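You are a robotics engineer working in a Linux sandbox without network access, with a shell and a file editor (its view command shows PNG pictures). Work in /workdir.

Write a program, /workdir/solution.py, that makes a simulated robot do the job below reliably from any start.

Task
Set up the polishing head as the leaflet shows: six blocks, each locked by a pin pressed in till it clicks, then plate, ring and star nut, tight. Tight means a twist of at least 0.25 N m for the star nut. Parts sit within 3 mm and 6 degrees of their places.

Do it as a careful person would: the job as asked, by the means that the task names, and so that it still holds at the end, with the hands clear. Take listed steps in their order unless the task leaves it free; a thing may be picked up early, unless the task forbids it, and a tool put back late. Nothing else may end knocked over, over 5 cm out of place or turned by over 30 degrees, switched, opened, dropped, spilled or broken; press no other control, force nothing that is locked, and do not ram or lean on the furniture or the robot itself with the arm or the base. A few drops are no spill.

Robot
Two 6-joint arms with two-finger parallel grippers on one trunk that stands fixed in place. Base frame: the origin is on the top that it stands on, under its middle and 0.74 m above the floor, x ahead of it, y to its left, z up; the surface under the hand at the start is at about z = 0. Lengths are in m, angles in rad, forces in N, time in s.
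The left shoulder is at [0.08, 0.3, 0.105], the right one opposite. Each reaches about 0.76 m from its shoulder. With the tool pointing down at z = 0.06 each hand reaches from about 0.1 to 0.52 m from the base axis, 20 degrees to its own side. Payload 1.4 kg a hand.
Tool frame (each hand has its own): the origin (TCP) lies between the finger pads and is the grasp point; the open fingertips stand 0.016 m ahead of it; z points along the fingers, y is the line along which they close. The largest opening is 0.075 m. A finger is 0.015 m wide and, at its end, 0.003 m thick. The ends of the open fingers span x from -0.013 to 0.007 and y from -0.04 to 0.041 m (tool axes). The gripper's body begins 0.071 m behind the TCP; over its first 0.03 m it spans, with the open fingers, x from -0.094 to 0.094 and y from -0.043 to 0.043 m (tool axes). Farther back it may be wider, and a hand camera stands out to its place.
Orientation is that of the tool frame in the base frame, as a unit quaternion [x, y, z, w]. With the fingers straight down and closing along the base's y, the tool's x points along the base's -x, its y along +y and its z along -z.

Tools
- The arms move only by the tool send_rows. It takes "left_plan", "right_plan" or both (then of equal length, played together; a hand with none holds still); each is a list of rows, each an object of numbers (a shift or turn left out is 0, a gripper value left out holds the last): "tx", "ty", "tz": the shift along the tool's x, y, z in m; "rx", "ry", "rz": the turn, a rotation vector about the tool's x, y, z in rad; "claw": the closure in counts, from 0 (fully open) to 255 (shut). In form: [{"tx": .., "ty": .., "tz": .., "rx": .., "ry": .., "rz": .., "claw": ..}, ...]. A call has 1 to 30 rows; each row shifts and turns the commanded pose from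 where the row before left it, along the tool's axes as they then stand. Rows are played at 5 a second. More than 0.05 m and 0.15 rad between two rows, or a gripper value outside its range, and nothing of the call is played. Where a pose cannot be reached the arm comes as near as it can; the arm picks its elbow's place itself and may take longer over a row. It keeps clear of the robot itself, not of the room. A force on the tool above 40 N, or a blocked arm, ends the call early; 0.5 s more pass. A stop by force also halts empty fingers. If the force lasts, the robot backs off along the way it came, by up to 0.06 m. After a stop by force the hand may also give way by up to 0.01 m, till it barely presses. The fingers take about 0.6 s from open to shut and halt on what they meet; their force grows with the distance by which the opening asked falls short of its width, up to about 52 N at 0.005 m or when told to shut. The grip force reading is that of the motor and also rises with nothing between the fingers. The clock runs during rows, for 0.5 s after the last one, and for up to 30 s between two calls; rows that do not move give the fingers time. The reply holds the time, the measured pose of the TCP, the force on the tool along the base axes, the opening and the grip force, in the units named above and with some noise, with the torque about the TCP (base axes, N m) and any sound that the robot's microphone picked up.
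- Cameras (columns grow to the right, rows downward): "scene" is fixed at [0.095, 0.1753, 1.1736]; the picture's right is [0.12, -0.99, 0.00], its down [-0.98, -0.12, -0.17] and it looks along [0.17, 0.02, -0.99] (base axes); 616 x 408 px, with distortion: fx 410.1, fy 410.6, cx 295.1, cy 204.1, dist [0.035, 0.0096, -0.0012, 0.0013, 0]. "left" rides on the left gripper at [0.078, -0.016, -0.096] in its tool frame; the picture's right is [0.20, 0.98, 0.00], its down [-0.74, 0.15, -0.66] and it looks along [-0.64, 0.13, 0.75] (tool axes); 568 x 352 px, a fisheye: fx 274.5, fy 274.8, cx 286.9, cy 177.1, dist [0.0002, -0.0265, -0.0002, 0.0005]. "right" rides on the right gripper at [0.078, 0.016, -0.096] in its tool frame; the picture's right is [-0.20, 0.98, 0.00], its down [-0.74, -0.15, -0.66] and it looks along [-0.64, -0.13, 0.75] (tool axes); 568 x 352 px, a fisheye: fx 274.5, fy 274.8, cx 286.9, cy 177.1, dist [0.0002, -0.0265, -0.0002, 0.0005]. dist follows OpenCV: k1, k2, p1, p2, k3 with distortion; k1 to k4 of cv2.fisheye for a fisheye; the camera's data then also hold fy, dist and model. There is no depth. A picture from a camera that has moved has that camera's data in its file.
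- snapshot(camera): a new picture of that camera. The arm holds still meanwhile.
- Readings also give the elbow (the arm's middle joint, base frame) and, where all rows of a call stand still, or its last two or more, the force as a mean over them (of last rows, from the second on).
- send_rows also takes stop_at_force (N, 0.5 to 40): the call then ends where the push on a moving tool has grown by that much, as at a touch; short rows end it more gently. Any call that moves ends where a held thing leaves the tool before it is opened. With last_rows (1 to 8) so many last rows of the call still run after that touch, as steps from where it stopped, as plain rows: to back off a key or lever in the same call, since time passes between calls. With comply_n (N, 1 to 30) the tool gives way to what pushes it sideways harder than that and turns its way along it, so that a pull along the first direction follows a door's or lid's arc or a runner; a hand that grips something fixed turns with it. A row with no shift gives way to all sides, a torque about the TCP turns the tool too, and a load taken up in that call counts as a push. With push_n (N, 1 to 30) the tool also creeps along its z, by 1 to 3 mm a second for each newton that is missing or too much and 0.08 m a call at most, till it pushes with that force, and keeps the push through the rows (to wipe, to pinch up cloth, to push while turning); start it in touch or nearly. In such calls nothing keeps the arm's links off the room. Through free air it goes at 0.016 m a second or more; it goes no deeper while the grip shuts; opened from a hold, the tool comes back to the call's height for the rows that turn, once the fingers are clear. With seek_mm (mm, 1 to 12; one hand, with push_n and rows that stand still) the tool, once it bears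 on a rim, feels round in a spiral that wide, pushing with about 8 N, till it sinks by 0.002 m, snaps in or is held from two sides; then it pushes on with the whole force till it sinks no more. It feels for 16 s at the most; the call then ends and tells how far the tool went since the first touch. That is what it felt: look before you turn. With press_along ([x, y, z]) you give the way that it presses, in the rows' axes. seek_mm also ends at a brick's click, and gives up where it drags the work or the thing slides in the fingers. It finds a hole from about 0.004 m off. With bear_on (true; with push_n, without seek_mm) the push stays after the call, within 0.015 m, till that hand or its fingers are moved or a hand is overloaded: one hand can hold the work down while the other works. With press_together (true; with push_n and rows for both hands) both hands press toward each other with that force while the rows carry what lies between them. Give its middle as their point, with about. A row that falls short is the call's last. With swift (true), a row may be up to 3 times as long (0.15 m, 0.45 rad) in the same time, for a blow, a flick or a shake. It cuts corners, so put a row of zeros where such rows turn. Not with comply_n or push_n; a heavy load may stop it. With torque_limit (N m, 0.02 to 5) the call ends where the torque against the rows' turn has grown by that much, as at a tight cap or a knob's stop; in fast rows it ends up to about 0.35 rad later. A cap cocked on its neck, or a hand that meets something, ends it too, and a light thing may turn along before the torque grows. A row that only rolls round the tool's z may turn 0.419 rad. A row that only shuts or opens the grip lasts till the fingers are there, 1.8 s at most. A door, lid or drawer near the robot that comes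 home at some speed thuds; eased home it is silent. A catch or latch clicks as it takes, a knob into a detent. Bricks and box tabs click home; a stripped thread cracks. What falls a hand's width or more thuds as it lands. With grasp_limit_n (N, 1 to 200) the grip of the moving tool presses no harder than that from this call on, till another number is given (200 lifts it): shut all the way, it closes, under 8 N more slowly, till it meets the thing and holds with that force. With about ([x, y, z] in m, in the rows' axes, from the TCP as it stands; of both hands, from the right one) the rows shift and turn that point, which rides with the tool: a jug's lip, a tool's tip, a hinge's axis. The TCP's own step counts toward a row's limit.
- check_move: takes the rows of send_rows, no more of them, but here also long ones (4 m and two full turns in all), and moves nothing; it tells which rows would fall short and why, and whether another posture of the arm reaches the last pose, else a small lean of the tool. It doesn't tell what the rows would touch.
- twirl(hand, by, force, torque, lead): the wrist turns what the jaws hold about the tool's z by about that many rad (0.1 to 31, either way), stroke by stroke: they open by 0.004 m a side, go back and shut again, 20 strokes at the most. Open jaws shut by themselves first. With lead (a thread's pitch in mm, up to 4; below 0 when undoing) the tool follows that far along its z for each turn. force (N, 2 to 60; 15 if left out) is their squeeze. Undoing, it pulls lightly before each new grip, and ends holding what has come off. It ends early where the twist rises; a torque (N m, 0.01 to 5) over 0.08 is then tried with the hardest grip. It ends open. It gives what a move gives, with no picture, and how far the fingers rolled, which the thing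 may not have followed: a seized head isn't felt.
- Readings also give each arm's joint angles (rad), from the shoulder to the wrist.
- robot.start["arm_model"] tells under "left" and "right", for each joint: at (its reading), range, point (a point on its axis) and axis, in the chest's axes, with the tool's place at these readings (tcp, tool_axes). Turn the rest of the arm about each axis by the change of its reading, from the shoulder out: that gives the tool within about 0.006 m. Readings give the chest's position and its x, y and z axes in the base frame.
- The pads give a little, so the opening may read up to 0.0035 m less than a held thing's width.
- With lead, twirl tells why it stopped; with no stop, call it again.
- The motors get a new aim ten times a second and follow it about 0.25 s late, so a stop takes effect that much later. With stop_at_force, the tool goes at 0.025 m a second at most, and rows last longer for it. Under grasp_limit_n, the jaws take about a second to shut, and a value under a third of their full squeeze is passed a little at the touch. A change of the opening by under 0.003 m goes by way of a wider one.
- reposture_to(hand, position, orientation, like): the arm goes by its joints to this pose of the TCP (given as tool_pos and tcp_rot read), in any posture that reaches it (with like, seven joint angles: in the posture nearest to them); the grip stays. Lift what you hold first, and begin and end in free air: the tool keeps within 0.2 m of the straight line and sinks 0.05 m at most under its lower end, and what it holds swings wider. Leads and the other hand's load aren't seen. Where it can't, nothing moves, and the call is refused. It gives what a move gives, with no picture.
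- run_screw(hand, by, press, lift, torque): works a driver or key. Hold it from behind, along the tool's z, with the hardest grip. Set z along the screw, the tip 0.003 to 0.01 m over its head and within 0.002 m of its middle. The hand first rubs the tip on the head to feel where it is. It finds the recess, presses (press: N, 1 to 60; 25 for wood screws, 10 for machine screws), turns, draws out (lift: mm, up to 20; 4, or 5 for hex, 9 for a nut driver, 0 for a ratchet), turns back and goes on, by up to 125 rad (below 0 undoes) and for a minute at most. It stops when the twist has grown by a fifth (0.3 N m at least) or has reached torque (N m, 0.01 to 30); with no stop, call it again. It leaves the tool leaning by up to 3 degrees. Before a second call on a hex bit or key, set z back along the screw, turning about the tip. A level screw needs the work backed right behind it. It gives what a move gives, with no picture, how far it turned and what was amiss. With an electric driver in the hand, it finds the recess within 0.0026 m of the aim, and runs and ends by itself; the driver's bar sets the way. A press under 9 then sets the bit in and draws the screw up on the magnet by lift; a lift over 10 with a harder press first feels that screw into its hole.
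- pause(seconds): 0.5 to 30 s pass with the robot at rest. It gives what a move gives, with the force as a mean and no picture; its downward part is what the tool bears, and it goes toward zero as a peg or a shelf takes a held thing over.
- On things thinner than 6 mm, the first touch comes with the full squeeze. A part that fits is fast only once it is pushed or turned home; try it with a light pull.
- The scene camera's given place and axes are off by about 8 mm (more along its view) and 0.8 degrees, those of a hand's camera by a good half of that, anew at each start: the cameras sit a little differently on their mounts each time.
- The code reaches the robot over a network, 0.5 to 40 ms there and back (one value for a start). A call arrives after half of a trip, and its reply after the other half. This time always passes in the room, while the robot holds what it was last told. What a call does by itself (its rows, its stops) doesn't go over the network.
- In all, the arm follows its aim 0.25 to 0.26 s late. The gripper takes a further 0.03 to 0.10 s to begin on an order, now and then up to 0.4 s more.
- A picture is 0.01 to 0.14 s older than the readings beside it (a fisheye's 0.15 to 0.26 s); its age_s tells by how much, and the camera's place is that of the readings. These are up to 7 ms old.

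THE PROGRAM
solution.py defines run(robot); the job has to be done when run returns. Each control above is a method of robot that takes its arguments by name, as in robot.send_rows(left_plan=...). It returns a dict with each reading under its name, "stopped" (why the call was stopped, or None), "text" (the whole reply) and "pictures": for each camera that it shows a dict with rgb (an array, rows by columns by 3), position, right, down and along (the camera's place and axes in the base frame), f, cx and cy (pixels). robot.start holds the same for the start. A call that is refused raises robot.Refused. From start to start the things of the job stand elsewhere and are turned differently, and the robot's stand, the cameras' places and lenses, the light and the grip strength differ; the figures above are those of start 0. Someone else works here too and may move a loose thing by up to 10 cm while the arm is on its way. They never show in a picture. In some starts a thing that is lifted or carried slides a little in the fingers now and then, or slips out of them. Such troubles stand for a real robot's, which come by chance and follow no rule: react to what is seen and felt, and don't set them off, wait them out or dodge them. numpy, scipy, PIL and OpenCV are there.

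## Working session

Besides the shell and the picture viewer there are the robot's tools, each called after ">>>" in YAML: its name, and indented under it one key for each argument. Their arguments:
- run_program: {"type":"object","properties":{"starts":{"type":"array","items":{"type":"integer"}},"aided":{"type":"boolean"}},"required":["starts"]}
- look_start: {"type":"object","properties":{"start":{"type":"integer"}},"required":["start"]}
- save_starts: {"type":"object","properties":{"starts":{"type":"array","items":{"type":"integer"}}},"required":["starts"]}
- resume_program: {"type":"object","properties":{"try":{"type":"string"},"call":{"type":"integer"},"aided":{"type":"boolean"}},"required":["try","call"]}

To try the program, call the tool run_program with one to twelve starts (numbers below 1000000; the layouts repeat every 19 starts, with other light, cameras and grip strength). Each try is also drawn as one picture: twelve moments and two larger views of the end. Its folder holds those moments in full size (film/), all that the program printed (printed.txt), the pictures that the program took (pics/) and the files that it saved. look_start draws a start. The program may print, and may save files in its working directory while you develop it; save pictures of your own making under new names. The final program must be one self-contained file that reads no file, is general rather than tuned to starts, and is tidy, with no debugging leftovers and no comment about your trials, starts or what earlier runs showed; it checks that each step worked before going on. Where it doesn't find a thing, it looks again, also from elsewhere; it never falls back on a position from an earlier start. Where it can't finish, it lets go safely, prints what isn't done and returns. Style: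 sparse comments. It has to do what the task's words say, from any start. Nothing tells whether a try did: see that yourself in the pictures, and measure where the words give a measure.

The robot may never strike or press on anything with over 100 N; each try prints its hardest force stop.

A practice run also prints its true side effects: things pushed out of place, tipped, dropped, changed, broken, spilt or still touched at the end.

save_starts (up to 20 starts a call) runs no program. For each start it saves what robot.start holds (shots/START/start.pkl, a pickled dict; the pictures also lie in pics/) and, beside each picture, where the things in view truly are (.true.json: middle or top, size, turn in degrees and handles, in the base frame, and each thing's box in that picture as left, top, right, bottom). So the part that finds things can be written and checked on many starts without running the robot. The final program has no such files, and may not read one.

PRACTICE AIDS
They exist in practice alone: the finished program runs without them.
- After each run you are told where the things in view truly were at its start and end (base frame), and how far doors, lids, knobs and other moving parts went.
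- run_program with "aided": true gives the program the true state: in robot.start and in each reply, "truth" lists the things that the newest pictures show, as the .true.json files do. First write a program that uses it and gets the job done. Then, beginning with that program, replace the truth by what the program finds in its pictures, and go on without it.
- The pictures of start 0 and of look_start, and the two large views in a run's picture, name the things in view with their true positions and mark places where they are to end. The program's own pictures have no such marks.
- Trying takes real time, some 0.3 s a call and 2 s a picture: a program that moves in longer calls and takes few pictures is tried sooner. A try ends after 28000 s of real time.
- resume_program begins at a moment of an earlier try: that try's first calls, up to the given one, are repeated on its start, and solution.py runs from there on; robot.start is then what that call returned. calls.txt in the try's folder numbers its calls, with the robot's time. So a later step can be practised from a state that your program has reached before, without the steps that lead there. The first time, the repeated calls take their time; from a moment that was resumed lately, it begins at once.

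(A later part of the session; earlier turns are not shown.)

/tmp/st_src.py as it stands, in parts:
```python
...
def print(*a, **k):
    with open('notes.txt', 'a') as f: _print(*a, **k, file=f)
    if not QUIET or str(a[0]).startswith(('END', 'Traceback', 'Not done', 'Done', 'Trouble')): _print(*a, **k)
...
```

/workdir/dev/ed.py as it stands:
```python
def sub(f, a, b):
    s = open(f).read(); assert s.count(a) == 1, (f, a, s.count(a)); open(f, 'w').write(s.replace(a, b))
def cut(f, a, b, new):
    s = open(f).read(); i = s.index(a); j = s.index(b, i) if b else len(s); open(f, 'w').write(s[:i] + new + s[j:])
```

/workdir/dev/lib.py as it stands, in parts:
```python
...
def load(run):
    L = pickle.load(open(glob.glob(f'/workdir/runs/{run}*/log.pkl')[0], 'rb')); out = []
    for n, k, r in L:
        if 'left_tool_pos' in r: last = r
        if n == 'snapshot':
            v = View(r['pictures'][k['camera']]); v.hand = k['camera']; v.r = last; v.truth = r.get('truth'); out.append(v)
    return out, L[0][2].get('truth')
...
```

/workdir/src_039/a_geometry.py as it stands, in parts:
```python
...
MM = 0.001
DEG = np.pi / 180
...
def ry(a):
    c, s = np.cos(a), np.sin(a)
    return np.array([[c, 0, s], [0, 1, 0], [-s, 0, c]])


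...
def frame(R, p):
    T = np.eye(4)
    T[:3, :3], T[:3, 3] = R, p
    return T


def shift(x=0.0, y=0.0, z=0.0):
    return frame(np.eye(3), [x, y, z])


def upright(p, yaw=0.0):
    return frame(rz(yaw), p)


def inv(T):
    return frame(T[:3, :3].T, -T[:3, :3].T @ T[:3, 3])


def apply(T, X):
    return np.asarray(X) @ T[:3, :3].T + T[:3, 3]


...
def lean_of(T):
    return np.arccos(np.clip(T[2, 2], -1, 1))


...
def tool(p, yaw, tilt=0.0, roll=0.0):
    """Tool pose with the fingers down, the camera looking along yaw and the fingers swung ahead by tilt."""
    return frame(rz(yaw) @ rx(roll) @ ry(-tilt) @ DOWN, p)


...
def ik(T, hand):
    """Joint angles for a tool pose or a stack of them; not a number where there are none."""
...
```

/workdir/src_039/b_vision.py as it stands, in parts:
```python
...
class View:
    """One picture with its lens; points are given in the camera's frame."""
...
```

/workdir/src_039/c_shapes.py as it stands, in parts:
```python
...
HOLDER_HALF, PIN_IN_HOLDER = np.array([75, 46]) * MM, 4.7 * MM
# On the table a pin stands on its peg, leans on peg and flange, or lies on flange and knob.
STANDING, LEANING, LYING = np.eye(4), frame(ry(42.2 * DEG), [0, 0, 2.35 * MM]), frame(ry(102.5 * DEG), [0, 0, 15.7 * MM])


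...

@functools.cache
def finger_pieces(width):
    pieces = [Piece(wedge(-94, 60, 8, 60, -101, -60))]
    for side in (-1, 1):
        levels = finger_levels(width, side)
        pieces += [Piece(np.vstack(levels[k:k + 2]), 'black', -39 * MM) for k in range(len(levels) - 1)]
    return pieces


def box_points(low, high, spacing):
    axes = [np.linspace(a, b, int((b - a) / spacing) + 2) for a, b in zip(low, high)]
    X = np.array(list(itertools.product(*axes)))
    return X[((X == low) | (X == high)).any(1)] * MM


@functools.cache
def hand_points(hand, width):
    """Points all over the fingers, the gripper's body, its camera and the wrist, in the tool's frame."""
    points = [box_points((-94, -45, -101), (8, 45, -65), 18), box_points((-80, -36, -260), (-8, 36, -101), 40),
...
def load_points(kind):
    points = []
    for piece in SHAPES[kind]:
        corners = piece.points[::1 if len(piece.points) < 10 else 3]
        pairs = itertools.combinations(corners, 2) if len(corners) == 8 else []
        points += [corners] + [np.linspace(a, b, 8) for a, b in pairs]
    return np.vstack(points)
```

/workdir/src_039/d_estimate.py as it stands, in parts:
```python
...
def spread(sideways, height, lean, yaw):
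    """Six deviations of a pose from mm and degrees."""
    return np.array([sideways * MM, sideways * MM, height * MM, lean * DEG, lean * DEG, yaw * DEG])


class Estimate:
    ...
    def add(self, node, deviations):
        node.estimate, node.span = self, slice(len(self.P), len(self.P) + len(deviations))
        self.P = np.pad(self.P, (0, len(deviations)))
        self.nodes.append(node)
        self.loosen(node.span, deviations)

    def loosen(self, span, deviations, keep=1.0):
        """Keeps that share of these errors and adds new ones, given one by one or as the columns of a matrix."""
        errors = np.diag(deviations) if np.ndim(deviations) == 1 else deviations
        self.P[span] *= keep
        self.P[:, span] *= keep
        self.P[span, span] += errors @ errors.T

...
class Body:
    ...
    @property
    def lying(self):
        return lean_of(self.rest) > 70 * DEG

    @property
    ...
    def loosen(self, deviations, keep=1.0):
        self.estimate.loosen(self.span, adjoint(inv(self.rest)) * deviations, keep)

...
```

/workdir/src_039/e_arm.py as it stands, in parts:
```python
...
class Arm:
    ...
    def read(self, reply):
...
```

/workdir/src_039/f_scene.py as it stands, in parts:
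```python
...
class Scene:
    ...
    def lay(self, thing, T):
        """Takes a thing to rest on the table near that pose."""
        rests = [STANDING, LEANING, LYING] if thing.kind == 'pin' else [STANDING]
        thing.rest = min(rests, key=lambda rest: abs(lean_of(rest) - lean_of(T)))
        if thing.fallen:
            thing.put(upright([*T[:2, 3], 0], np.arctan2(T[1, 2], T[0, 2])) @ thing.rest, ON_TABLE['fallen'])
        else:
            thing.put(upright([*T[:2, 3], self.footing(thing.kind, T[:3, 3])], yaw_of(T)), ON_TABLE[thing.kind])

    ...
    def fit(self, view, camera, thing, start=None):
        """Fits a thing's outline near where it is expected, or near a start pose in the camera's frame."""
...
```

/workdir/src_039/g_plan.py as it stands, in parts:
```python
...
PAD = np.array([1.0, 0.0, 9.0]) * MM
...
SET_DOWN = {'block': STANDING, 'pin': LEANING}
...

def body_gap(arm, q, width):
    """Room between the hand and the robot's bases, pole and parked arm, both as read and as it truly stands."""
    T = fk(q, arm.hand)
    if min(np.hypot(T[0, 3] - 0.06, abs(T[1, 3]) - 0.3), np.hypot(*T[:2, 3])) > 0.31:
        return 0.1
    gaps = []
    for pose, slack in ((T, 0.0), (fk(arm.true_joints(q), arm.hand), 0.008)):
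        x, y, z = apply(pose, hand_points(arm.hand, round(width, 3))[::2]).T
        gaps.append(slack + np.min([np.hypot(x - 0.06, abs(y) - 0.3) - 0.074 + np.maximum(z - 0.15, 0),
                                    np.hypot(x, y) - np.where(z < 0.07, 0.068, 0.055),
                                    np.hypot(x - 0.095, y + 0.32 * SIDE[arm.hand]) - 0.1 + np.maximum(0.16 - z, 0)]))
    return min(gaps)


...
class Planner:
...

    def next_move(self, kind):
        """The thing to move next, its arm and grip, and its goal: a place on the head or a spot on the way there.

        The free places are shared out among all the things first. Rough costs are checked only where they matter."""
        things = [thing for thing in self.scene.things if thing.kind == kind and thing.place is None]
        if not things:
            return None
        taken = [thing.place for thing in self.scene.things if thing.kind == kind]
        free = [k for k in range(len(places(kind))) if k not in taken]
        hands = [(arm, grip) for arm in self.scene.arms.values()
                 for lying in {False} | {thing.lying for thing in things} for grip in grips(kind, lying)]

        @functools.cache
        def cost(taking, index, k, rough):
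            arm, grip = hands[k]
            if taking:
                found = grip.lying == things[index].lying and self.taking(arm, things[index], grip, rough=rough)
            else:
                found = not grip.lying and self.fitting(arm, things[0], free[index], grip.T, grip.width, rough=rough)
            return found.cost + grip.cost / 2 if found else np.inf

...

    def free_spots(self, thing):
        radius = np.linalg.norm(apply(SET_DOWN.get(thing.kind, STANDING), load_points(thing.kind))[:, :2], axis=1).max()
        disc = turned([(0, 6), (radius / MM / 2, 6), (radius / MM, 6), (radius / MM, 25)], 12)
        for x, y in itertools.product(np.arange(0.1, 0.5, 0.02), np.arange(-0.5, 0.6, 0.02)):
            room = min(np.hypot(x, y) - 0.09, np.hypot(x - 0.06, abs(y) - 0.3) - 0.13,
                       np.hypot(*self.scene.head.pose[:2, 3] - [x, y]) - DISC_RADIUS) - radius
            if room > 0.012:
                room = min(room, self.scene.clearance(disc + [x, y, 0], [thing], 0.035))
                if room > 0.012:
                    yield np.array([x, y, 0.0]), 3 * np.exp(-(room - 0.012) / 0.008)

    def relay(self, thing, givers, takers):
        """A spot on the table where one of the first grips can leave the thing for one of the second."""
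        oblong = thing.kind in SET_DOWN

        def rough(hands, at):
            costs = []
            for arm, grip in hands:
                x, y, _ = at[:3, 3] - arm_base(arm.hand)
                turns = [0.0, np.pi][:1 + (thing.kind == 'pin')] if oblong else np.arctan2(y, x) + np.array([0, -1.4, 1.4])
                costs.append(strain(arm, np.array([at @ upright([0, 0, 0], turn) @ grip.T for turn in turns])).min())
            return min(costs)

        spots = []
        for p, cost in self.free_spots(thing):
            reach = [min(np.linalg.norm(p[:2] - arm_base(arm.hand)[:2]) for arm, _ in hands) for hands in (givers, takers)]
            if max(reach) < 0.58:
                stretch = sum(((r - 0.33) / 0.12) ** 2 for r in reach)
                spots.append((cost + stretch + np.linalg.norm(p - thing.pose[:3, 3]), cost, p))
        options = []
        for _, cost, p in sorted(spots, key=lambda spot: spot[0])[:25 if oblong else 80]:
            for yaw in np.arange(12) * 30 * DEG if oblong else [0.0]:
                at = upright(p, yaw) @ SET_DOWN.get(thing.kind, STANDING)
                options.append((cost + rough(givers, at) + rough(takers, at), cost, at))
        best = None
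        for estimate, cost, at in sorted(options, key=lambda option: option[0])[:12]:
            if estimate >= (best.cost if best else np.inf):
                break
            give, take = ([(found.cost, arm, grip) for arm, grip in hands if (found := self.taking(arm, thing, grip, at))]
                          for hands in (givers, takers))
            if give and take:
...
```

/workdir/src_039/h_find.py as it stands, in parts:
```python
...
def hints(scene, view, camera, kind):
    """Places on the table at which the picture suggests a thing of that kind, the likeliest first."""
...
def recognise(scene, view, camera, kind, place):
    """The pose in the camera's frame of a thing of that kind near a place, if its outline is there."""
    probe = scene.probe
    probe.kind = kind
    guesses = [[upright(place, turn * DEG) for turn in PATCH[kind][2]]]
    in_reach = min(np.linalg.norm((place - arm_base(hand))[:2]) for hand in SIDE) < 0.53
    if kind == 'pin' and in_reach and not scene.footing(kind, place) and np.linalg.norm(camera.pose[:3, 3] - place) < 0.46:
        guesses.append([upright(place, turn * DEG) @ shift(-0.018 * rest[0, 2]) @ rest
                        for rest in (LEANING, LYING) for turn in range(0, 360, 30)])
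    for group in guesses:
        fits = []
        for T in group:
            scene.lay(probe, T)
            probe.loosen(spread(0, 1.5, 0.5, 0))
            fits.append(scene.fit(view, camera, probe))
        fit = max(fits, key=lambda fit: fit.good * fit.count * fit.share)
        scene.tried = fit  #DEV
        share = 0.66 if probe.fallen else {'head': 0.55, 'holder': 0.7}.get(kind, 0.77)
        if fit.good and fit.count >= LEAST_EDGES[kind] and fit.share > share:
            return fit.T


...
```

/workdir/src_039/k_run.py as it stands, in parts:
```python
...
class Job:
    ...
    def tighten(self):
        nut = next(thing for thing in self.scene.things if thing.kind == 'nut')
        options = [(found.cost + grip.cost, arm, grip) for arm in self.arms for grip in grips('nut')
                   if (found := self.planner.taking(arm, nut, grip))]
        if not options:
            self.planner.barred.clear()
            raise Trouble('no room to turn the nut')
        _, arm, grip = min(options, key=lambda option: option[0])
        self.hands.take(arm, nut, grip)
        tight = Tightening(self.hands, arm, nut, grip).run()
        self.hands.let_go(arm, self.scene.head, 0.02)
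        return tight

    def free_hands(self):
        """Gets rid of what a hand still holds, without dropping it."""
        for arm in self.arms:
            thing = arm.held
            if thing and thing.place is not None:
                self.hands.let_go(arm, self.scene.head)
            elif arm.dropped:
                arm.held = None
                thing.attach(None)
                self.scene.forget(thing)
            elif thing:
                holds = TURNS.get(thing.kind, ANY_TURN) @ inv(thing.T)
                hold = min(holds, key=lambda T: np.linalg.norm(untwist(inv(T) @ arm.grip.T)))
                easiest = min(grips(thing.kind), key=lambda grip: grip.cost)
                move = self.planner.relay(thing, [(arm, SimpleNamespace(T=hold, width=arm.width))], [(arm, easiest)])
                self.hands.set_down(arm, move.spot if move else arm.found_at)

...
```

View /workdir/v/a.png

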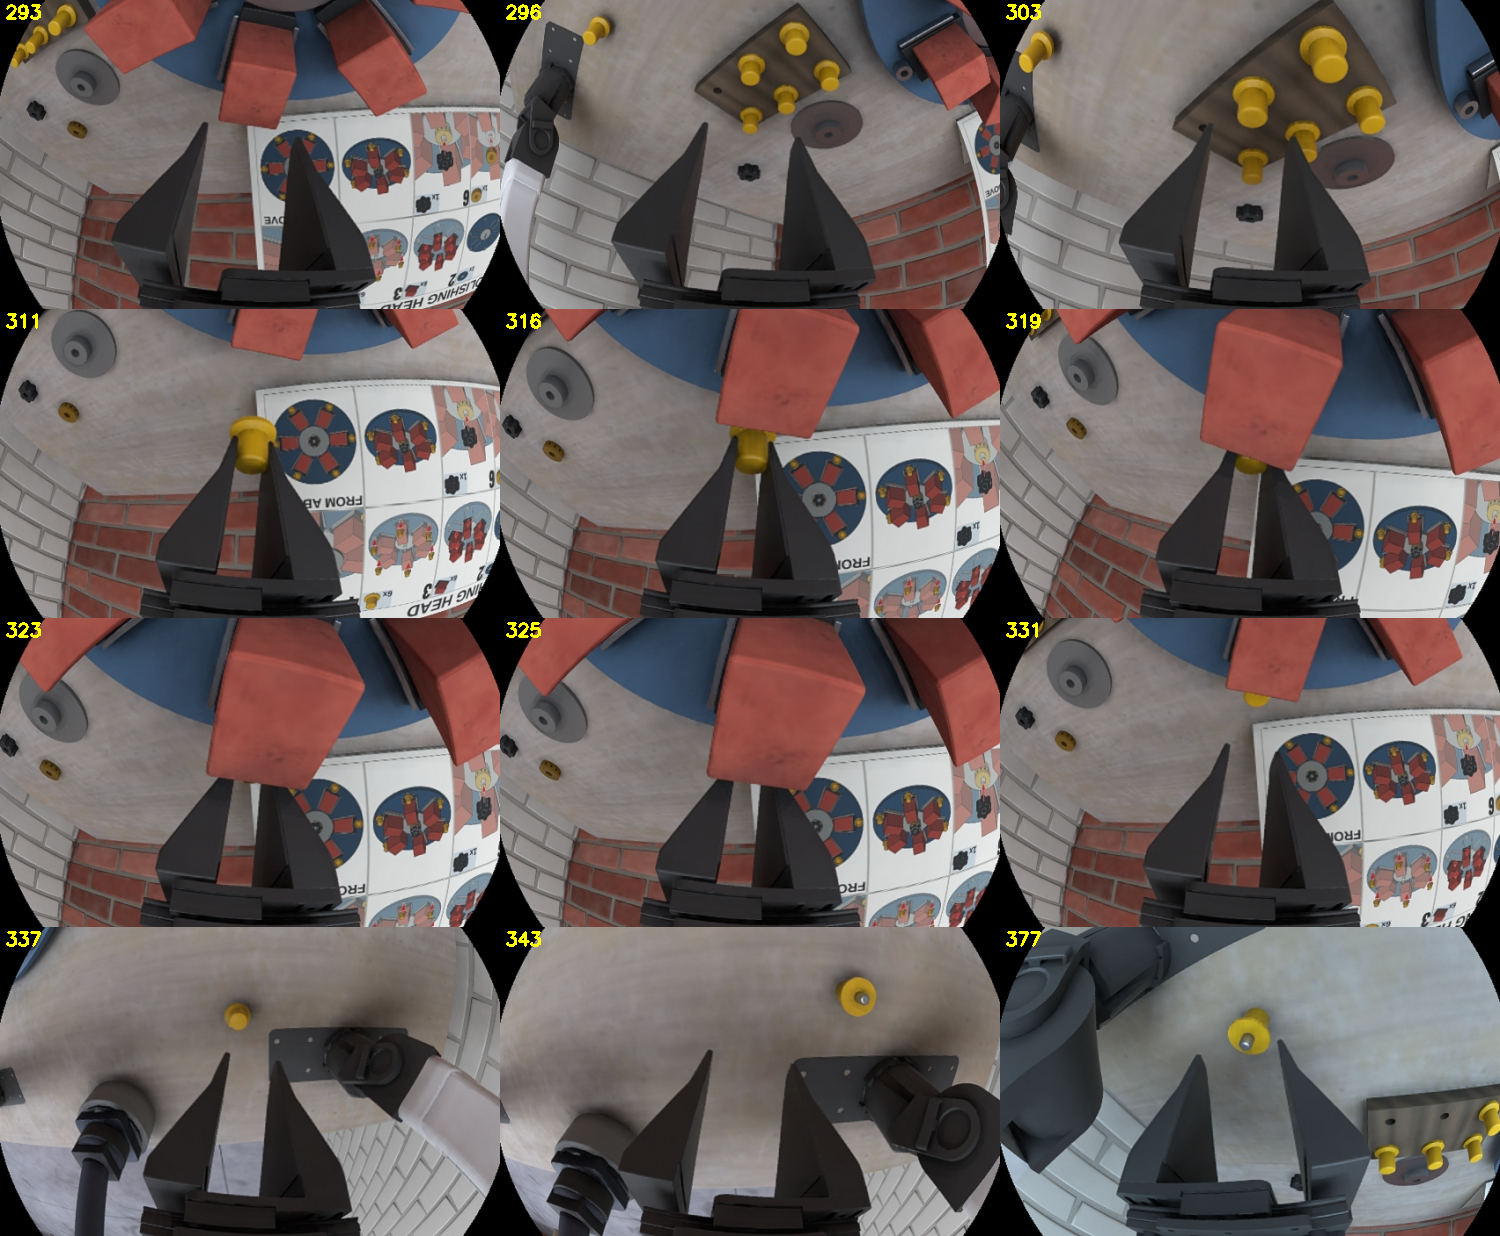

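```bash
cd /workdir && ls shots | head -30; python3 - <<'E'
import json,glob
for f in glob.glob('/workdir/shots/5/pics/*scene*.true.json'):
    for t in json.load(open(f)) if isinstance(json.load(open(f)),list) else json.load(open(f))['things']: print({k:v for k,v in t.items() if k in('name','centre','yaw','size','tilt','foot_top_z')})
E
ls runs/039_start43/pics | grep png | head -40 | tr '\n' ' '; ls runs/039_start43/film; ls -d runs/*start5 runs/*start24
```

```text
0
1
10
11
12
13
14
15
16
17
18
2
21
3
4
40
5
6
7
8
9
{'name': 'polishing head', 'centre': [0.356, 0.135, 0.04], 'size': [0.286, 0.286, 0.079], 'yaw': -86.0, 'tilt': 0, 'foot_top_z': [0.0, 0.079]}
{'name': 'abrasive block', 'centre': [0.297, 0.344, 0.029], 'size': [0.076, 0.05, 0.058], 'yaw': -172.0, 'tilt': 0, 'foot_top_z': [0.0, 0.058]}
{'name': 'abrasive block', 'centre': [0.133, 0.443, 0.029], 'size': [0.076, 0.05, 0.058], 'yaw': 48.0, 'tilt': 0, 'foot_top_z': [0.0, 0.058]}
{'name': 'abrasive block', 'centre': [0.274, 0.456, 0.029], 'size': [0.076, 0.05, 0.058], 'yaw': 34.0, 'tilt': 0, 'foot_top_z': [0.0, 0.058]}
{'name': 'abrasive block', 'centre': [0.474, 0.361, 0.029], 'size': [0.076, 0.05, 0.058], 'yaw': -110.0, 'tilt': 0, 'foot_top_z': [0.0, 0.058]}
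{'name': 'abrasive block', 'centre': [0.476, 0.465, 0.029], 'size': [0.076, 0.05, 0.058], 'yaw': 23.0, 'tilt': 0, 'foot_top_z': [0.0, 0.058]}
{'name': 'abrasive block', 'centre': [0.499, 0.606, 0.029], 'size': [0.076, 0.05, 0.058], 'yaw': -163.0, 'tilt': 0, 'foot_top_z': [0.0, 0.058]}
{'name': 'clamp plate', 'centre': [0.422, -0.125, 0.008], 'size': [0.102, 0.102, 0.016], 'yaw': 89.0, 'tilt': 0, 'foot_top_z': [0.0, 0.016]}
{'name': 'water ring', 'centre': [0.504, -0.248, 0.006], 'size': [0.04, 0.04, 0.011], 'yaw': -5.0, 'tilt': 0, 'foot_top_z': [0.0, 0.011]}
{'name': 'lock pin', 'centre': [0.279, -0.057, 0.021], 'size': [0.027, 0.027, 0.034], 'yaw': -95.0, 'tilt': 0, 'foot_top_z': [0.005, 0.038]}
{'name': 'lock pin', 'centre': [0.274, -0.11, 0.021], 'size': [0.027, 0.027, 0.034], 'yaw': -95.0, 'tilt': 0, 'foot_top_z': [0.005, 0.038]}
{'name': 'lock pin', 'centre': [0.115, -0.167, 0.017], 'size': [0.027, 0.027, 0.034], 'yaw': -130.0, 'tilt': 0, 'foot_top_z': [0.0, 0.034]}
{'name': 'lock pin', 'centre': [0.333, -0.062, 0.021], 'size': [0.027, 0.027, 0.034], 'yaw': -95.0, 'tilt': 0, 'foot_top_z': [0.005, 0.038]}
{'name': 'lock pin', 'centre': [0.328, -0.116, 0.021], 'size': [0.027, 0.027, 0.034], 'yaw': -95.0, 'tilt': 0, 'foot_top_z': [0.005, 0.038]}
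{'name': 'lock pin', 'centre': [0.323, -0.169, 0.021], 'size': [0.027, 0.027, 0.034], 'yaw': -95.0, 'tilt': 0, 'foot_top_z': [0.005, 0.038]}
{'name': 'star nut', 'centre': [0.423, -0.297, 0.008], 'size': [0.042, 0.038, 0.016], 'yaw': 142.0, 'tilt': 0, 'foot_top_z': [0.0, 0.016]}
000_left.png 000_right.png 000_scene.png 008_left.png 013_left.png 016_left.png 020_left.png 023_left.png 030_left.png 034_left.png 043_right.png 046_right.png 050_right.png 054_right.png 058_right.png 065_right.png 069_right.png 076_left.png 083_left.png 091_left.png 096_left.png 103_left.png 109_left.png 113_left.png 119_left.png 127_left.png 133_left.png 141_left.png 147_left.png 152_left.png 159_left.png 167_left.png 172_left.png 181_left.png 186_left.png 190_left.png 196_left.png 205_left.png 210_left.png 220_left.png 00_0s.png
01_44s.png
02_67s.png
03_108s.png
04_163s.png
05_227s.png
06_285s.png
07_404s.png
08_573s.png
09_760s.png
10_847s.png
11_955s.png
runs/030_start5
runs/031_start5
runs/037_start24
```

```bash
cd /workdir && python3 - <<'E'
import cv2,numpy as np,json
d='runs/039_start43/pics/'
ims=[]
for n,(x,y) in (('296_left',(110,35)),('303_left',(50,55)),('337_left',(270,100)),('343_left',(405,80))):
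    im=cv2.imread(d+n+'.png'); im=cv2.copyMakeBorder(im,80,80,80,80,0)[y:y+160,x:x+160]; ims.append(cv2.resize(im,(400,400),interpolation=cv2.INTER_CUBIC))
    print(n,json.load(open(d+n+'.json'))['position'])
cv2.imwrite('v/a.png',np.hstack(ims))
E
```

```text
296_left [0.1913, 0.006, 0.219]
303_left [0.2108, -0.0312, 0.1403]
337_left [0.169, -0.1557, 0.2626]
343_left [0.1709, -0.1634, 0.1806]
```

View /workdir/v/a.png

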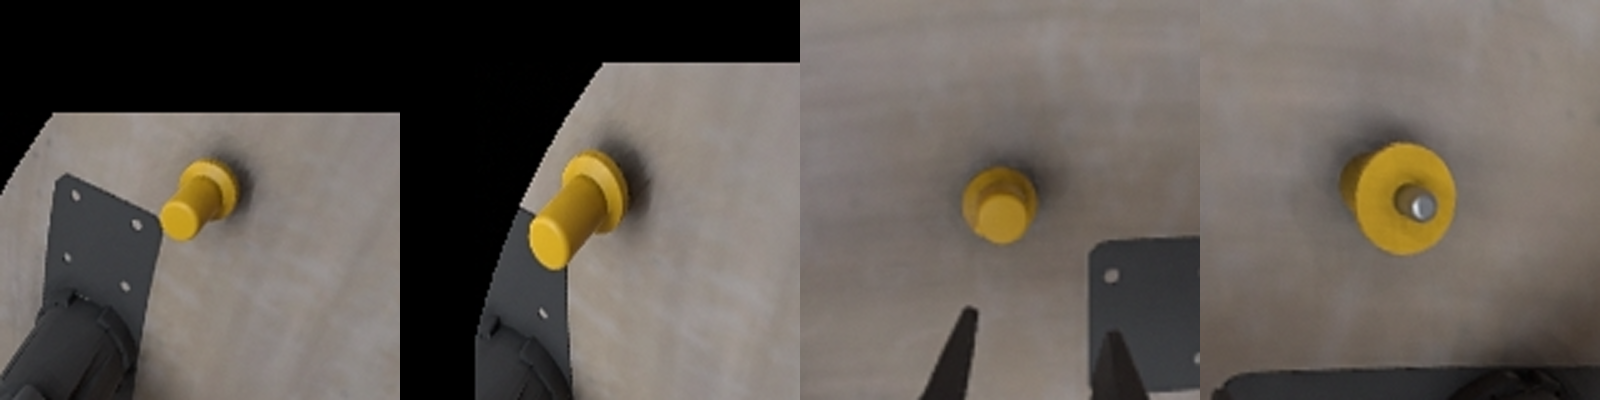

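```bash
cd /workdir && cat dev/ed.py && cat src/b_vision.py
```

```text
def sub(f, a, b):
    s = open(f).read(); assert s.count(a) == 1, (f, a, s.count(a)); open(f, 'w').write(s.replace(a, b))
def cut(f, a, b, new):
    s = open(f).read(); i = s.index(a); j = s.index(b, i) if b else len(s); open(f, 'w').write(s[:i] + new + s[j:])
# ---------------------------------------------------------------- pictures

# Weights on red, green and blue that are high inside a surface of that finish and low around it.
FINISH = {
    'blue': (-1.0, 0.0, 1.0), 'steel': (1.0, 0.0, -1.0), 'red': (1.0, -0.8, -0.2), 'yellow': (0.5, 0.4, -0.9),
    'amber': (0.1, 0.8, -1.0), 'black': (-0.45, -0.45, 0.0), 'any': (0.0, 0.0, 0.0),
}


class View:
    """One picture with its lens; points are given in the camera's frame."""

    def __init__(self, picture):
        self.rgb = np.asarray(picture['rgb'], np.float32)[..., :3]
        self.h, self.w = self.rgb.shape[:2]
        U, _, V = np.linalg.svd(np.c_[picture['right'], picture['down'], picture['along']])
        self.given = frame(U @ V, picture['position'])
        self.f = np.array([picture['f'], picture.get('fy', picture['f'])], float)
        self.c = np.array([picture['cx'], picture['cy']], float)
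        self.k = np.r_[np.asarray(picture.get('dist', ()), float), np.zeros(5)]
        self.fisheye = picture.get('model') == 'fisheye'

    def project(self, X):
        k = self.k
        if self.fisheye:
            r = np.hypot(X[:, 0], X[:, 1]) + 1e-12
            t = np.arctan2(r, X[:, 2])
            u = t * t
            return X[:, :2] * (t * (1 + u * (k[0] + u * (k[1] + u * (k[2] + u * k[3])))) / r)[:, None] * self.f + self.c
        x, y = (X[:, :2] / np.maximum(X[:, 2:], 0.02)).T
        u = x * x + y * y
        g = 1 + u * (k[0] + u * (k[1] + u * k[4]))
        return np.c_[x * g + 2 * k[2] * x * y + k[3] * (u + 2 * x * x),
                     y * g + 2 * k[3] * x * y + k[2] * (u + 2 * y * y)] * self.f + self.c

    def rays(self, uv):
        uv = np.asarray(uv, float).reshape(-1, 2)
        m, k = (uv - self.c) / self.f, self.k
        if self.fisheye:
            d = np.linalg.norm(m, axis=1) + 1e-12
            t = d
            for _ in range(8):
                u = t * t
                t = d / (1 + u * (k[0] + u * (k[1] + u * (k[2] + u * k[3]))))
            return np.c_[m * (np.sin(t) / d)[:, None], np.cos(t)]
        X = np.c_[m, np.ones(len(m))]
        for _ in range(6):
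            X[:, :2] += (uv - self.project(X)) / self.f
        return unit(X)

    def shows(self, X, border=4):
        uv = self.project(X)
        inside = (uv > border).all(1) & (uv < [self.w - 1 - border, self.h - 1 - border]).all(1)
        return inside & (unit(X)[:, 2] > 0.5)

    def colours(self, uv):
        flat = uv.reshape(-1, uv.shape[-2], 2).astype(np.float32)
        out = cv2.remap(self.rgb, flat[..., 0], flat[..., 1], cv2.INTER_CUBIC, borderMode=cv2.BORDER_REPLICATE)
        return out.reshape(uv.shape[:-1] + (3,))

    def find_edges(self, uv, normal, weights, reach):
        """Offset along each normal to where the weighted colour falls most steeply, and that fall."""
        s = np.arange(-reach - 1.5, reach + 1.51, 0.5)
        along = np.c_[-normal[:, 1], normal[:, 0]][:, None]
        at = uv[:, None] + s[None, :, None] * normal[:, None]
        profile = sum(self.colours(at + k * along) for k in (-1, 0, 1)) / 3
        change, s = profile[:, :-3] - profile[:, 3:], (s[:-3] + s[3:]) / 2
        fall = np.where(weights.any(1)[:, None], np.einsum('ijk,ik->ij', change, weights), np.linalg.norm(change, axis=2))
        a, b, c = fall[:, :-2], fall[:, 1:-1], fall[:, 2:]
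        merit = b * ((b >= a) & (b > c)) * np.exp(-0.5 * (s[1:-1] / (reach + 0.5)) ** 2)
        k, i = np.arange(len(uv)), merit.argmax(1)
        a, b, c = a[k, i], b[k, i], c[k, i]
        return s[i + 1] + np.clip(0.25 * (a - c) / np.minimum(a - 2 * b + c, -1e-6), -0.25, 0.25), b * (merit[k, i] > 0)


class Piece:
    """A convex solid. Its outline is matched where it lies at or above the height `above`."""

    def __init__(self, points, finish=None, above=-1.0, hole=False):
        self.points, self.finish, self.above, self.hole = np.asarray(points, float), finish, above, hole
        self.planes = np.unique(ConvexHull(self.points).equations.round(7), axis=0)
        self.low, self.high = self.points.min(0)[:, None], self.points.max(0)[:, None]
        self.centre = (self.low + self.high)[:, 0] / 2
        self.radius = np.linalg.norm(self.points - self.centre, axis=1).max()

    def outline(self, eye, spacing):
        """Points on the outline seen from the eye, with their tangents and outward directions."""
        n = self.planes[np.argmax(self.planes[:, :3] @ eye + self.planes[:, 3]), :3]
        d = self.points - eye
        a = unit(np.cross(n, [0.36, 0.48, 0.8]))
        flat = d / np.maximum(-d @ n, 1e-4)[:, None] @ np.c_[a, np.cross(n, a)]
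        i = cv2.convexHull(((flat - flat.mean(0)) * 1000).astype(np.float32), returnPoints=False)[:, 0]
        j = np.roll(i, -1)
        arc = np.linalg.norm(unit(d[j]) - unit(d[i]), axis=1) + 1e-9
        ends = np.cumsum(arc)
        s = np.arange(spacing / 2, ends[-1], spacing)
        k = np.searchsorted(ends, s)
        left = (ends[k] - s) / arc[k]
        out = unit(np.cross(d[i], d[j]))
        out *= -np.sign(out @ (self.points.mean(0) - eye))[:, None]
        corners = ends[(out * np.roll(out, -1, 0)).sum(1) < 0.75]
        smooth = (abs(wrap(s[:, None] - corners, ends[-1])) > 0.006).all(1)
        X = self.points[i[k]] * left[:, None] + self.points[j[k]] * (1 - left[:, None])
        keep = smooth & (X[:, 2] >= self.above - 1e-6)
        return X[keep], unit(self.points[j[k]] - self.points[i[k]])[keep], out[k][keep]

    def entry(self, eye, directions):
        """Distance from the eye at which each ray enters the solid, infinite for a miss."""
        to = self.centre - eye
        along = directions @ to
        near = np.flatnonzero((to @ to - along ** 2 < self.radius ** 2) & (along > -self.radius))
        t = np.full(len(directions), np.inf)
        if len(near):
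            slope = directions[near] @ self.planes[:, :3].T
            hit = -(self.planes[:, :3] @ eye + self.planes[:, 3]) / np.where(abs(slope) < 1e-9, 1e-9, slope)
            enter = np.where(slope < 0, hit, 0).max(1)
            t[near] = np.where(enter < np.where(slope >= 0, hit, np.inf).min(1), enter, np.inf)
        return t

    def gap(self, X):
        """Lower bound of the distance from points to the solid, negative inside."""
        return (X @ self.planes[:, :3].T + self.planes[:, 3]).max(1)


def placed(pieces, T):
    return [(piece, T) for piece in pieces]


def edge_samples(view, T, pieces, scene, spacing=3.0, clearance=2.5):
    """Outline points of the pieces at pose T that are in view and hidden by nothing in the scene."""
    eye = inv(T)[:3, 3]
    shown = [piece for piece in pieces if piece.finish and not (piece.hole and eye[2] < piece.centre[2] + 0.02)]
    parts = [piece.outline(eye, spacing / view.f[0]) for piece in shown]
    X, tangent, out = (np.vstack(column) for column in zip(*parts))
    owner = np.concatenate([np.full(len(part[0]), k) for k, part in enumerate(parts)])
    Y = apply(T, X)
    ok = view.shows(Y)
    X, Y, tangent, out, owner = X[ok], Y[ok], tangent[ok] @ T[:3, :3].T, out[ok] @ T[:3, :3].T, owner[ok]
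    n, depth = len(X), np.linalg.norm(Y, axis=1)
    rays = np.vstack([unit(unit(Y) + k * clearance / view.f[0] * out) for k in (-1, 1)])
    finish = np.array([piece.finish for piece in shown])[owner]
    hole = np.array([piece.hole for piece in shown])[owner]
    ok = np.ones(n, bool)
    for piece, P in placed(pieces, T) + scene:
        if piece.hole:
            continue
        t = piece.entry(inv(P)[:3, 3], rays @ P[:3, :3])
        other = owner != (shown.index(piece) if P is T and piece in shown else -1)
        front = np.minimum(t[:n], t[n:]) < depth * (1 - 0.02 * hole) - 2.5 * MM
        blends = (finish == piece.finish) | ((finish == 'steel') & (piece.finish != 'blue'))
        ok &= ~(other & (front | (blends & np.isfinite(t[n:]) & ~hole)))
    Y, tangent, out = Y[ok], tangent[ok], out[ok]
    uv = view.project(Y)
    step = unit(view.project(Y + 1e-4 * tangent) - uv)
    normal = np.c_[-step[:, 1], step[:, 0]]
    normal *= np.sign((normal * (view.project(Y + 1e-4 * out) - uv)).sum(1))[:, None]
    return SimpleNamespace(X=X[ok], uv=uv, normal=normal, tangent=tangent, out=out, finish=finish[ok])


def match_edges(view, samples, reach, least=7.0):
    """Model points that found an edge, and the planes through the camera on which these edges lie."""
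    if len(samples.X) == 0:
        return np.zeros(0, bool), np.zeros((0, 3))
    weights = np.array([FINISH[name] for name in samples.finish])
    offset, fall = view.find_edges(samples.uv, samples.normal, weights, reach)
    planes = unit(np.cross(view.rays(samples.uv + offset[:, None] * samples.normal), samples.tangent))
    planes *= np.sign((planes * samples.out).sum(1))[:, None]
    return fall > least, planes


def fit_pose(view, pieces, T0, spread, scene=(), reaches=(6, 3, 2), start=None):
    """Pose in the camera's frame that lays the outlines on the picture's edges.

    spread: what the guess T0 may be off by, as six deviations or a covariance in the thing's own frame."""
    spread = np.asarray(spread, float)
    W = np.diag(spread ** -2.0) if spread.ndim == 1 else np.linalg.inv(spread)
    T = T0 if start is None else start
    for reach in reaches:
        samples = edge_samples(view, T, pieces, list(scene), 3.0 if reach < 8 else 5.0)
        found, planes = match_edges(view, samples, reach)
        if found.sum() < 8:
            return SimpleNamespace(T=T0, share=0.0, count=0, seen=len(found), info=np.zeros((6, 6)), strain=0.0)
        X, planes, scale = samples.X[found], planes[found], max(0.45, reach / 3.5)
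        for step in range(5):
            Y = apply(T, X)
            gain = view.f[0] / np.linalg.norm(Y, axis=1)
            r = (planes * Y).sum(1) * gain
            local = planes @ T[:3, :3]
            J = np.c_[local, np.cross(X, local)] * gain[:, None]
            soft = scale * (2 if step < 2 else 1)
            w = 0.25 / scale ** 2 / (1 + (r / soft) ** 2) ** 1.5
            info = J.T @ (J * w[:, None])
            T = T @ twist(-np.linalg.solve(info + W, J.T @ (w * r) + W @ untwist(inv(T0) @ T)))
    good = abs(r) < 0.9
    off = untwist(inv(T0) @ T)
    return SimpleNamespace(T=T, share=good.sum() / len(found), count=int(good.sum()), seen=len(found), info=info,
                           samples=samples, found=found, r=r,  #DEV
                           strain=float(np.sqrt(off @ W @ off)))
```

```bash
cd /workdir && cat > /tmp/e.py <<'E'
exec(open('dev/ed.py').read())
sub('src/c_shapes.py', """# On the table a pin stands on its peg, leans on peg and flange, or lies on flange and knob.
STANDING, LEANING, LYING = np.eye(4), frame(ry(42.2 * DEG), [0, 0, 2.35 * MM]), frame(ry(102.5 * DEG), [0, 0, 15.7 * MM])
""", """# On the table a pin stands on its peg, leans on peg and flange, lies on flange and knob, or is upended on its knob.
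STANDING, LEANING, LYING, UPENDED = (frame(ry(lean * DEG), [0, 0, height * MM])
                                     for lean, height in ((0, 0), (42.2, 2.35), (102.5, 15.7), (180, 33.5)))
""")
sub('src/d_estimate.py', """    def lying(self):
        return lean_of(self.rest) > 70 * DEG
""", """    def tipped(self):
        \"\"\"0 if it is about upright, 1 if it lies, 2 if it is upended.\"\"\"
        return int(lean_of(self.rest) / (70 * DEG))
""")
sub('src/f_scene.py', "[STANDING, LEANING, LYING] if", "[STANDING, LEANING, LYING, UPENDED] if")
cut('src/g_plan.py', "@functools.cache\ndef grips(", "def body_gap", '''@functools.cache
def grips(kind, tipped=0):
    """Tool poses in a thing's frame, each with the width that it grips. The steepest ones are a last resort."""
    heights, holds, tilts = {
        ('block', 0): ([38], [(0, 40), (90, 55.4), (180, 40), (270, 55.4)], (-25, -12, 0, 10, 20, 30, 42)),
        ('pin', 0): ([24, 29], [(0, 17.8)], (-36, -25, -12, 0, 8, 15, 22, 30, 40)),
        ('pin', 1): ([28], [(0, 17.8)], (-88, -72, -60, 64, 76, 88)),
        ('pin', 2): ([10.4], [(0, 27)], (-146, -138, -130, 134, 142)),
        ('plate', 0): ([12.5], [(0, 36)], (0, 8, 15, 22, 30, 40)),
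        ('ring', 0): ([10], [(0, 40)], (-12, 0, 8, 15, 22, 30, 40)),
        ('nut', 0): ([10.5], [(0, 37.8)], (0, 8, 15, 22, 30, 40)),
    }[kind, tipped]
    return [SimpleNamespace(T=tool([0, 0, height * MM], yaw * DEG, tilt * DEG) @ shift(*-PAD), width=width * MM,
                            tipped=tipped, cost=0.0 if tipped else ((tilt - 8) / 25) ** 2 + 20 * (abs(tilt) > 35) + 0.3 * rank)
            for rank, height in enumerate(heights) for yaw, width in holds for tilt in tilts]


''')
sub('src/g_plan.py', """        hands = [(arm, grip) for arm in self.scene.arms.values()
                 for lying in {False} | {thing.lying for thing in things} for grip in grips(kind, lying)]
""", """        hands = [hand for tipped in {0} | {thing.tipped for thing in things} for hand in self.hands(kind, tipped)]
""")
sub('src/g_plan.py', "grip.lying == things[index].lying and", "grip.tipped == things[index].tipped and")
sub('src/g_plan.py', "not grip.lying and", "not grip.tipped and")
sub('src/g_plan.py', """    def next_move(self, kind):""", """    def hands(self, kind, tipped=0):
        return [(arm, grip) for arm in self.scene.arms.values() for grip in grips(kind, tipped)]

    def next_move(self, kind):""")
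sub('src/g_plan.py', """    def free_spots(self, thing):
        radius = np.linalg.norm(apply(SET_DOWN.get(thing.kind, STANDING), load_points(thing.kind))[:, :2], axis=1).max()
""", """    def free_spots(self, thing, rest):
        radius = np.linalg.norm(apply(rest, load_points(thing.kind))[:, :2], axis=1).max()
""")
sub('src/g_plan.py', """        \"\"\"A spot on the table where one of the first grips can leave the thing for one of the second.\"\"\"
        oblong = thing.kind in SET_DOWN
""", """        \"\"\"A spot on the table where one of the first grips can leave the thing for one of the second.

        An upended pin is only laid on its side at first.\"\"\"
        oblong, rest = thing.kind in SET_DOWN, SET_DOWN.get(thing.kind, STANDING)
        if givers[0][1].tipped == 2:
            rest, takers = LYING, self.hands('pin', 1)
""")
sub('src/g_plan.py', "self.free_spots(thing):", "self.free_spots(thing, rest):")
sub('src/g_plan.py', "at = upright(p, yaw) @ SET_DOWN.get(thing.kind, STANDING)", "at = upright(p, yaw) @ rest")
sub('src/h_find.py', """                        for rest in (LEANING, LYING) for turn in range(0, 360, 30)])""",
"""                        for rest in (LEANING, LYING) for turn in range(0, 360, 30)] + [upright(place) @ UPENDED])""")
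sub('src/k_run.py', "SimpleNamespace(T=hold, width=arm.width))]", "SimpleNamespace(T=hold, width=arm.width, tipped=arm.grip.tipped))]")
sub('src/k_run.py', """for arm in self.arms for grip in grips('nut')
""", """for arm, grip in self.planner.hands('nut')
""")
E
python3 /tmp/e.py && grep -n "lying" src/*.py dev/harness.py; cat > dev/up1.py <<'E'
import sys, glob, json, pickle, os
import numpy as np, cv2
src = ''.join(open(f).read() + '\n\n' for f in sorted(glob.glob('/workdir/src/[a-z]_*.py')))
exec(compile(src, 'solution', 'exec')); np.set_printoptions(precision=3, suppress=True, linewidth=170)
class R: start = pickle.load(open('/workdir/shots/5/start.pkl', 'rb')); Refused = Exception
for n in sys.argv[1:]:
    f = glob.glob(f'/workdir/runs/039_start43/pics/{n}_*.png')[0]; hand = f.split('_')[-1][:-4]
    view = View({**json.load(open(f[:-3] + 'json')), 'rgb': cv2.imread(f)[..., ::-1]})
    scene = Scene(R); arm = scene.arms[hand]; scene.add('head', upright([0.356, 0.135, 0.03], -86 * DEG))
    arm.q = arm.command = ik(view.given @ inv(arm.camera.T), hand); arm.width = 0.05
    arm.estimate.P[arm.span] *= 0.3; arm.estimate.P[:, arm.span] *= 0.3
    for place in hints(scene, view, arm.camera, 'pin'):
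        if np.hypot(*(place[:2] - [0.149, -0.24])) > 0.09: continue
        out = []
        for name, Ts in (('stand', [upright(place)]), ('up', [upright(place) @ UPENDED]), *((k, [upright(place, t * DEG) @ shift(-0.018 * r[0, 2]) @ r for t in range(0, 360, 30)]) for k, r in (('lean', LEANING), ('lie', LYING)))):
            fits = []
            for T in Ts:
                p = scene.probe; p.kind = 'pin'; scene.lay(p, T); p.loosen(spread(0, 1.5, 0.5, 0)); fits.append(scene.fit(view, arm.camera, p))
            b = max(fits, key=lambda f: f.good * f.count * f.share); out.append(f'{name} {b.count}/{b.share:.2f}/{b.strain:.1f}')
        print(n, hand, place[:2], f'd{np.linalg.norm(view.given[:3,3]-place):.2f}', ' | '.join(out))
E
python3 dev/up1.py 296 303 337 343 352 358 361 364 368 371 377 384 391 394 399 405
```

```text
src/d_estimate.py:47:    """Something whose pose is estimated, lying on the table or riding on a parent."""
296 left [ 0.116 -0.164] d0.29 stand 30/0.97/0.5 | up 8/0.28/0.5 | lean 10/0.32/0.5 | lie 19/0.63/0.8
296 left [ 0.106 -0.179] d0.30 stand 31/0.97/0.9 | up 7/0.26/0.7 | lean 12/0.41/0.3 | lie 19/0.66/0.5
303 left [ 0.118 -0.166] d0.22 stand 23/0.92/0.7 | up 0/0.00/0.0 | lean 14/0.61/0.9 | lie 9/0.38/1.1
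303 left [ 0.111 -0.184] d0.23 stand 21/0.88/1.3 | up 10/0.45/0.6 | lean 7/0.39/0.8 | lie 16/0.64/0.5
337 left [ 0.116 -0.163] d0.27 stand 30/0.97/0.8 | up 30/0.97/0.3 | lean 21/0.62/0.4 | lie 12/0.43/0.3
343 left [ 0.151 -0.243] d0.20 stand 31/0.65/1.9 | up 45/0.98/0.9 | lean 31/0.72/0.8 | lie 11/0.28/0.4
352 right [ 0.16  -0.259] d0.24 stand 25/0.71/0.5 | up 34/1.00/0.5 | lean 25/0.69/0.7 | lie 6/0.17/0.6
358 right [ 0.127 -0.233] d0.42 stand 13/0.59/0.6 | up 19/0.95/0.2 | lean 16/0.94/0.5 | lie 14/0.61/0.4
361 right [ 0.138 -0.25 ] d0.24 stand 24/0.73/0.3 | up 34/1.00/0.5 | lean 23/0.66/0.6 | lie 7/0.19/0.4
364 right [ 0.126 -0.232] d0.42 stand 14/0.64/0.5 | up 19/0.95/0.2 | lean 16/0.94/0.5 | lie 12/0.52/0.4
368 right [ 0.137 -0.25 ] d0.24 stand 21/0.60/0.3 | up 33/0.94/0.8 | lean 25/0.69/0.6 | lie 11/0.31/0.5
371 right [ 0.137 -0.254] d0.23 stand 14/0.37/0.3 | up 34/0.92/0.8 | lean 31/0.86/0.8 | lie 10/0.29/0.6
377 right [ 0.142 -0.257] d0.17 stand 16/0.30/0.8 | up 43/0.83/1.0 | lean 18/0.33/0.6 | lie 25/0.51/1.0
384 right [ 0.139 -0.243] d0.24 stand 24/0.73/0.5 | up 35/1.00/1.1 | lean 22/0.61/0.5 | lie 8/0.22/0.3
391 right [ 0.136 -0.25 ] d0.23 stand 15/0.42/0.2 | up 31/0.86/0.6 | lean 31/0.84/0.4 | lie 12/0.32/0.2
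394 right [ 0.135 -0.251] d0.24 stand 13/0.37/0.2 | up 32/0.89/0.7 | lean 33/0.92/1.2 | lie 13/0.35/0.3
399 right [ 0.141 -0.255] d0.18 stand 17/0.33/0.7 | up 42/0.82/0.9 | lean 32/0.67/2.2 | lie 21/0.42/0.4
405 right [ 0.145 -0.251] d0.39 stand 14/0.64/0.4 | up 21/0.95/0.2 | lean 19/0.90/0.7 | lie 11/0.46/0.3
```

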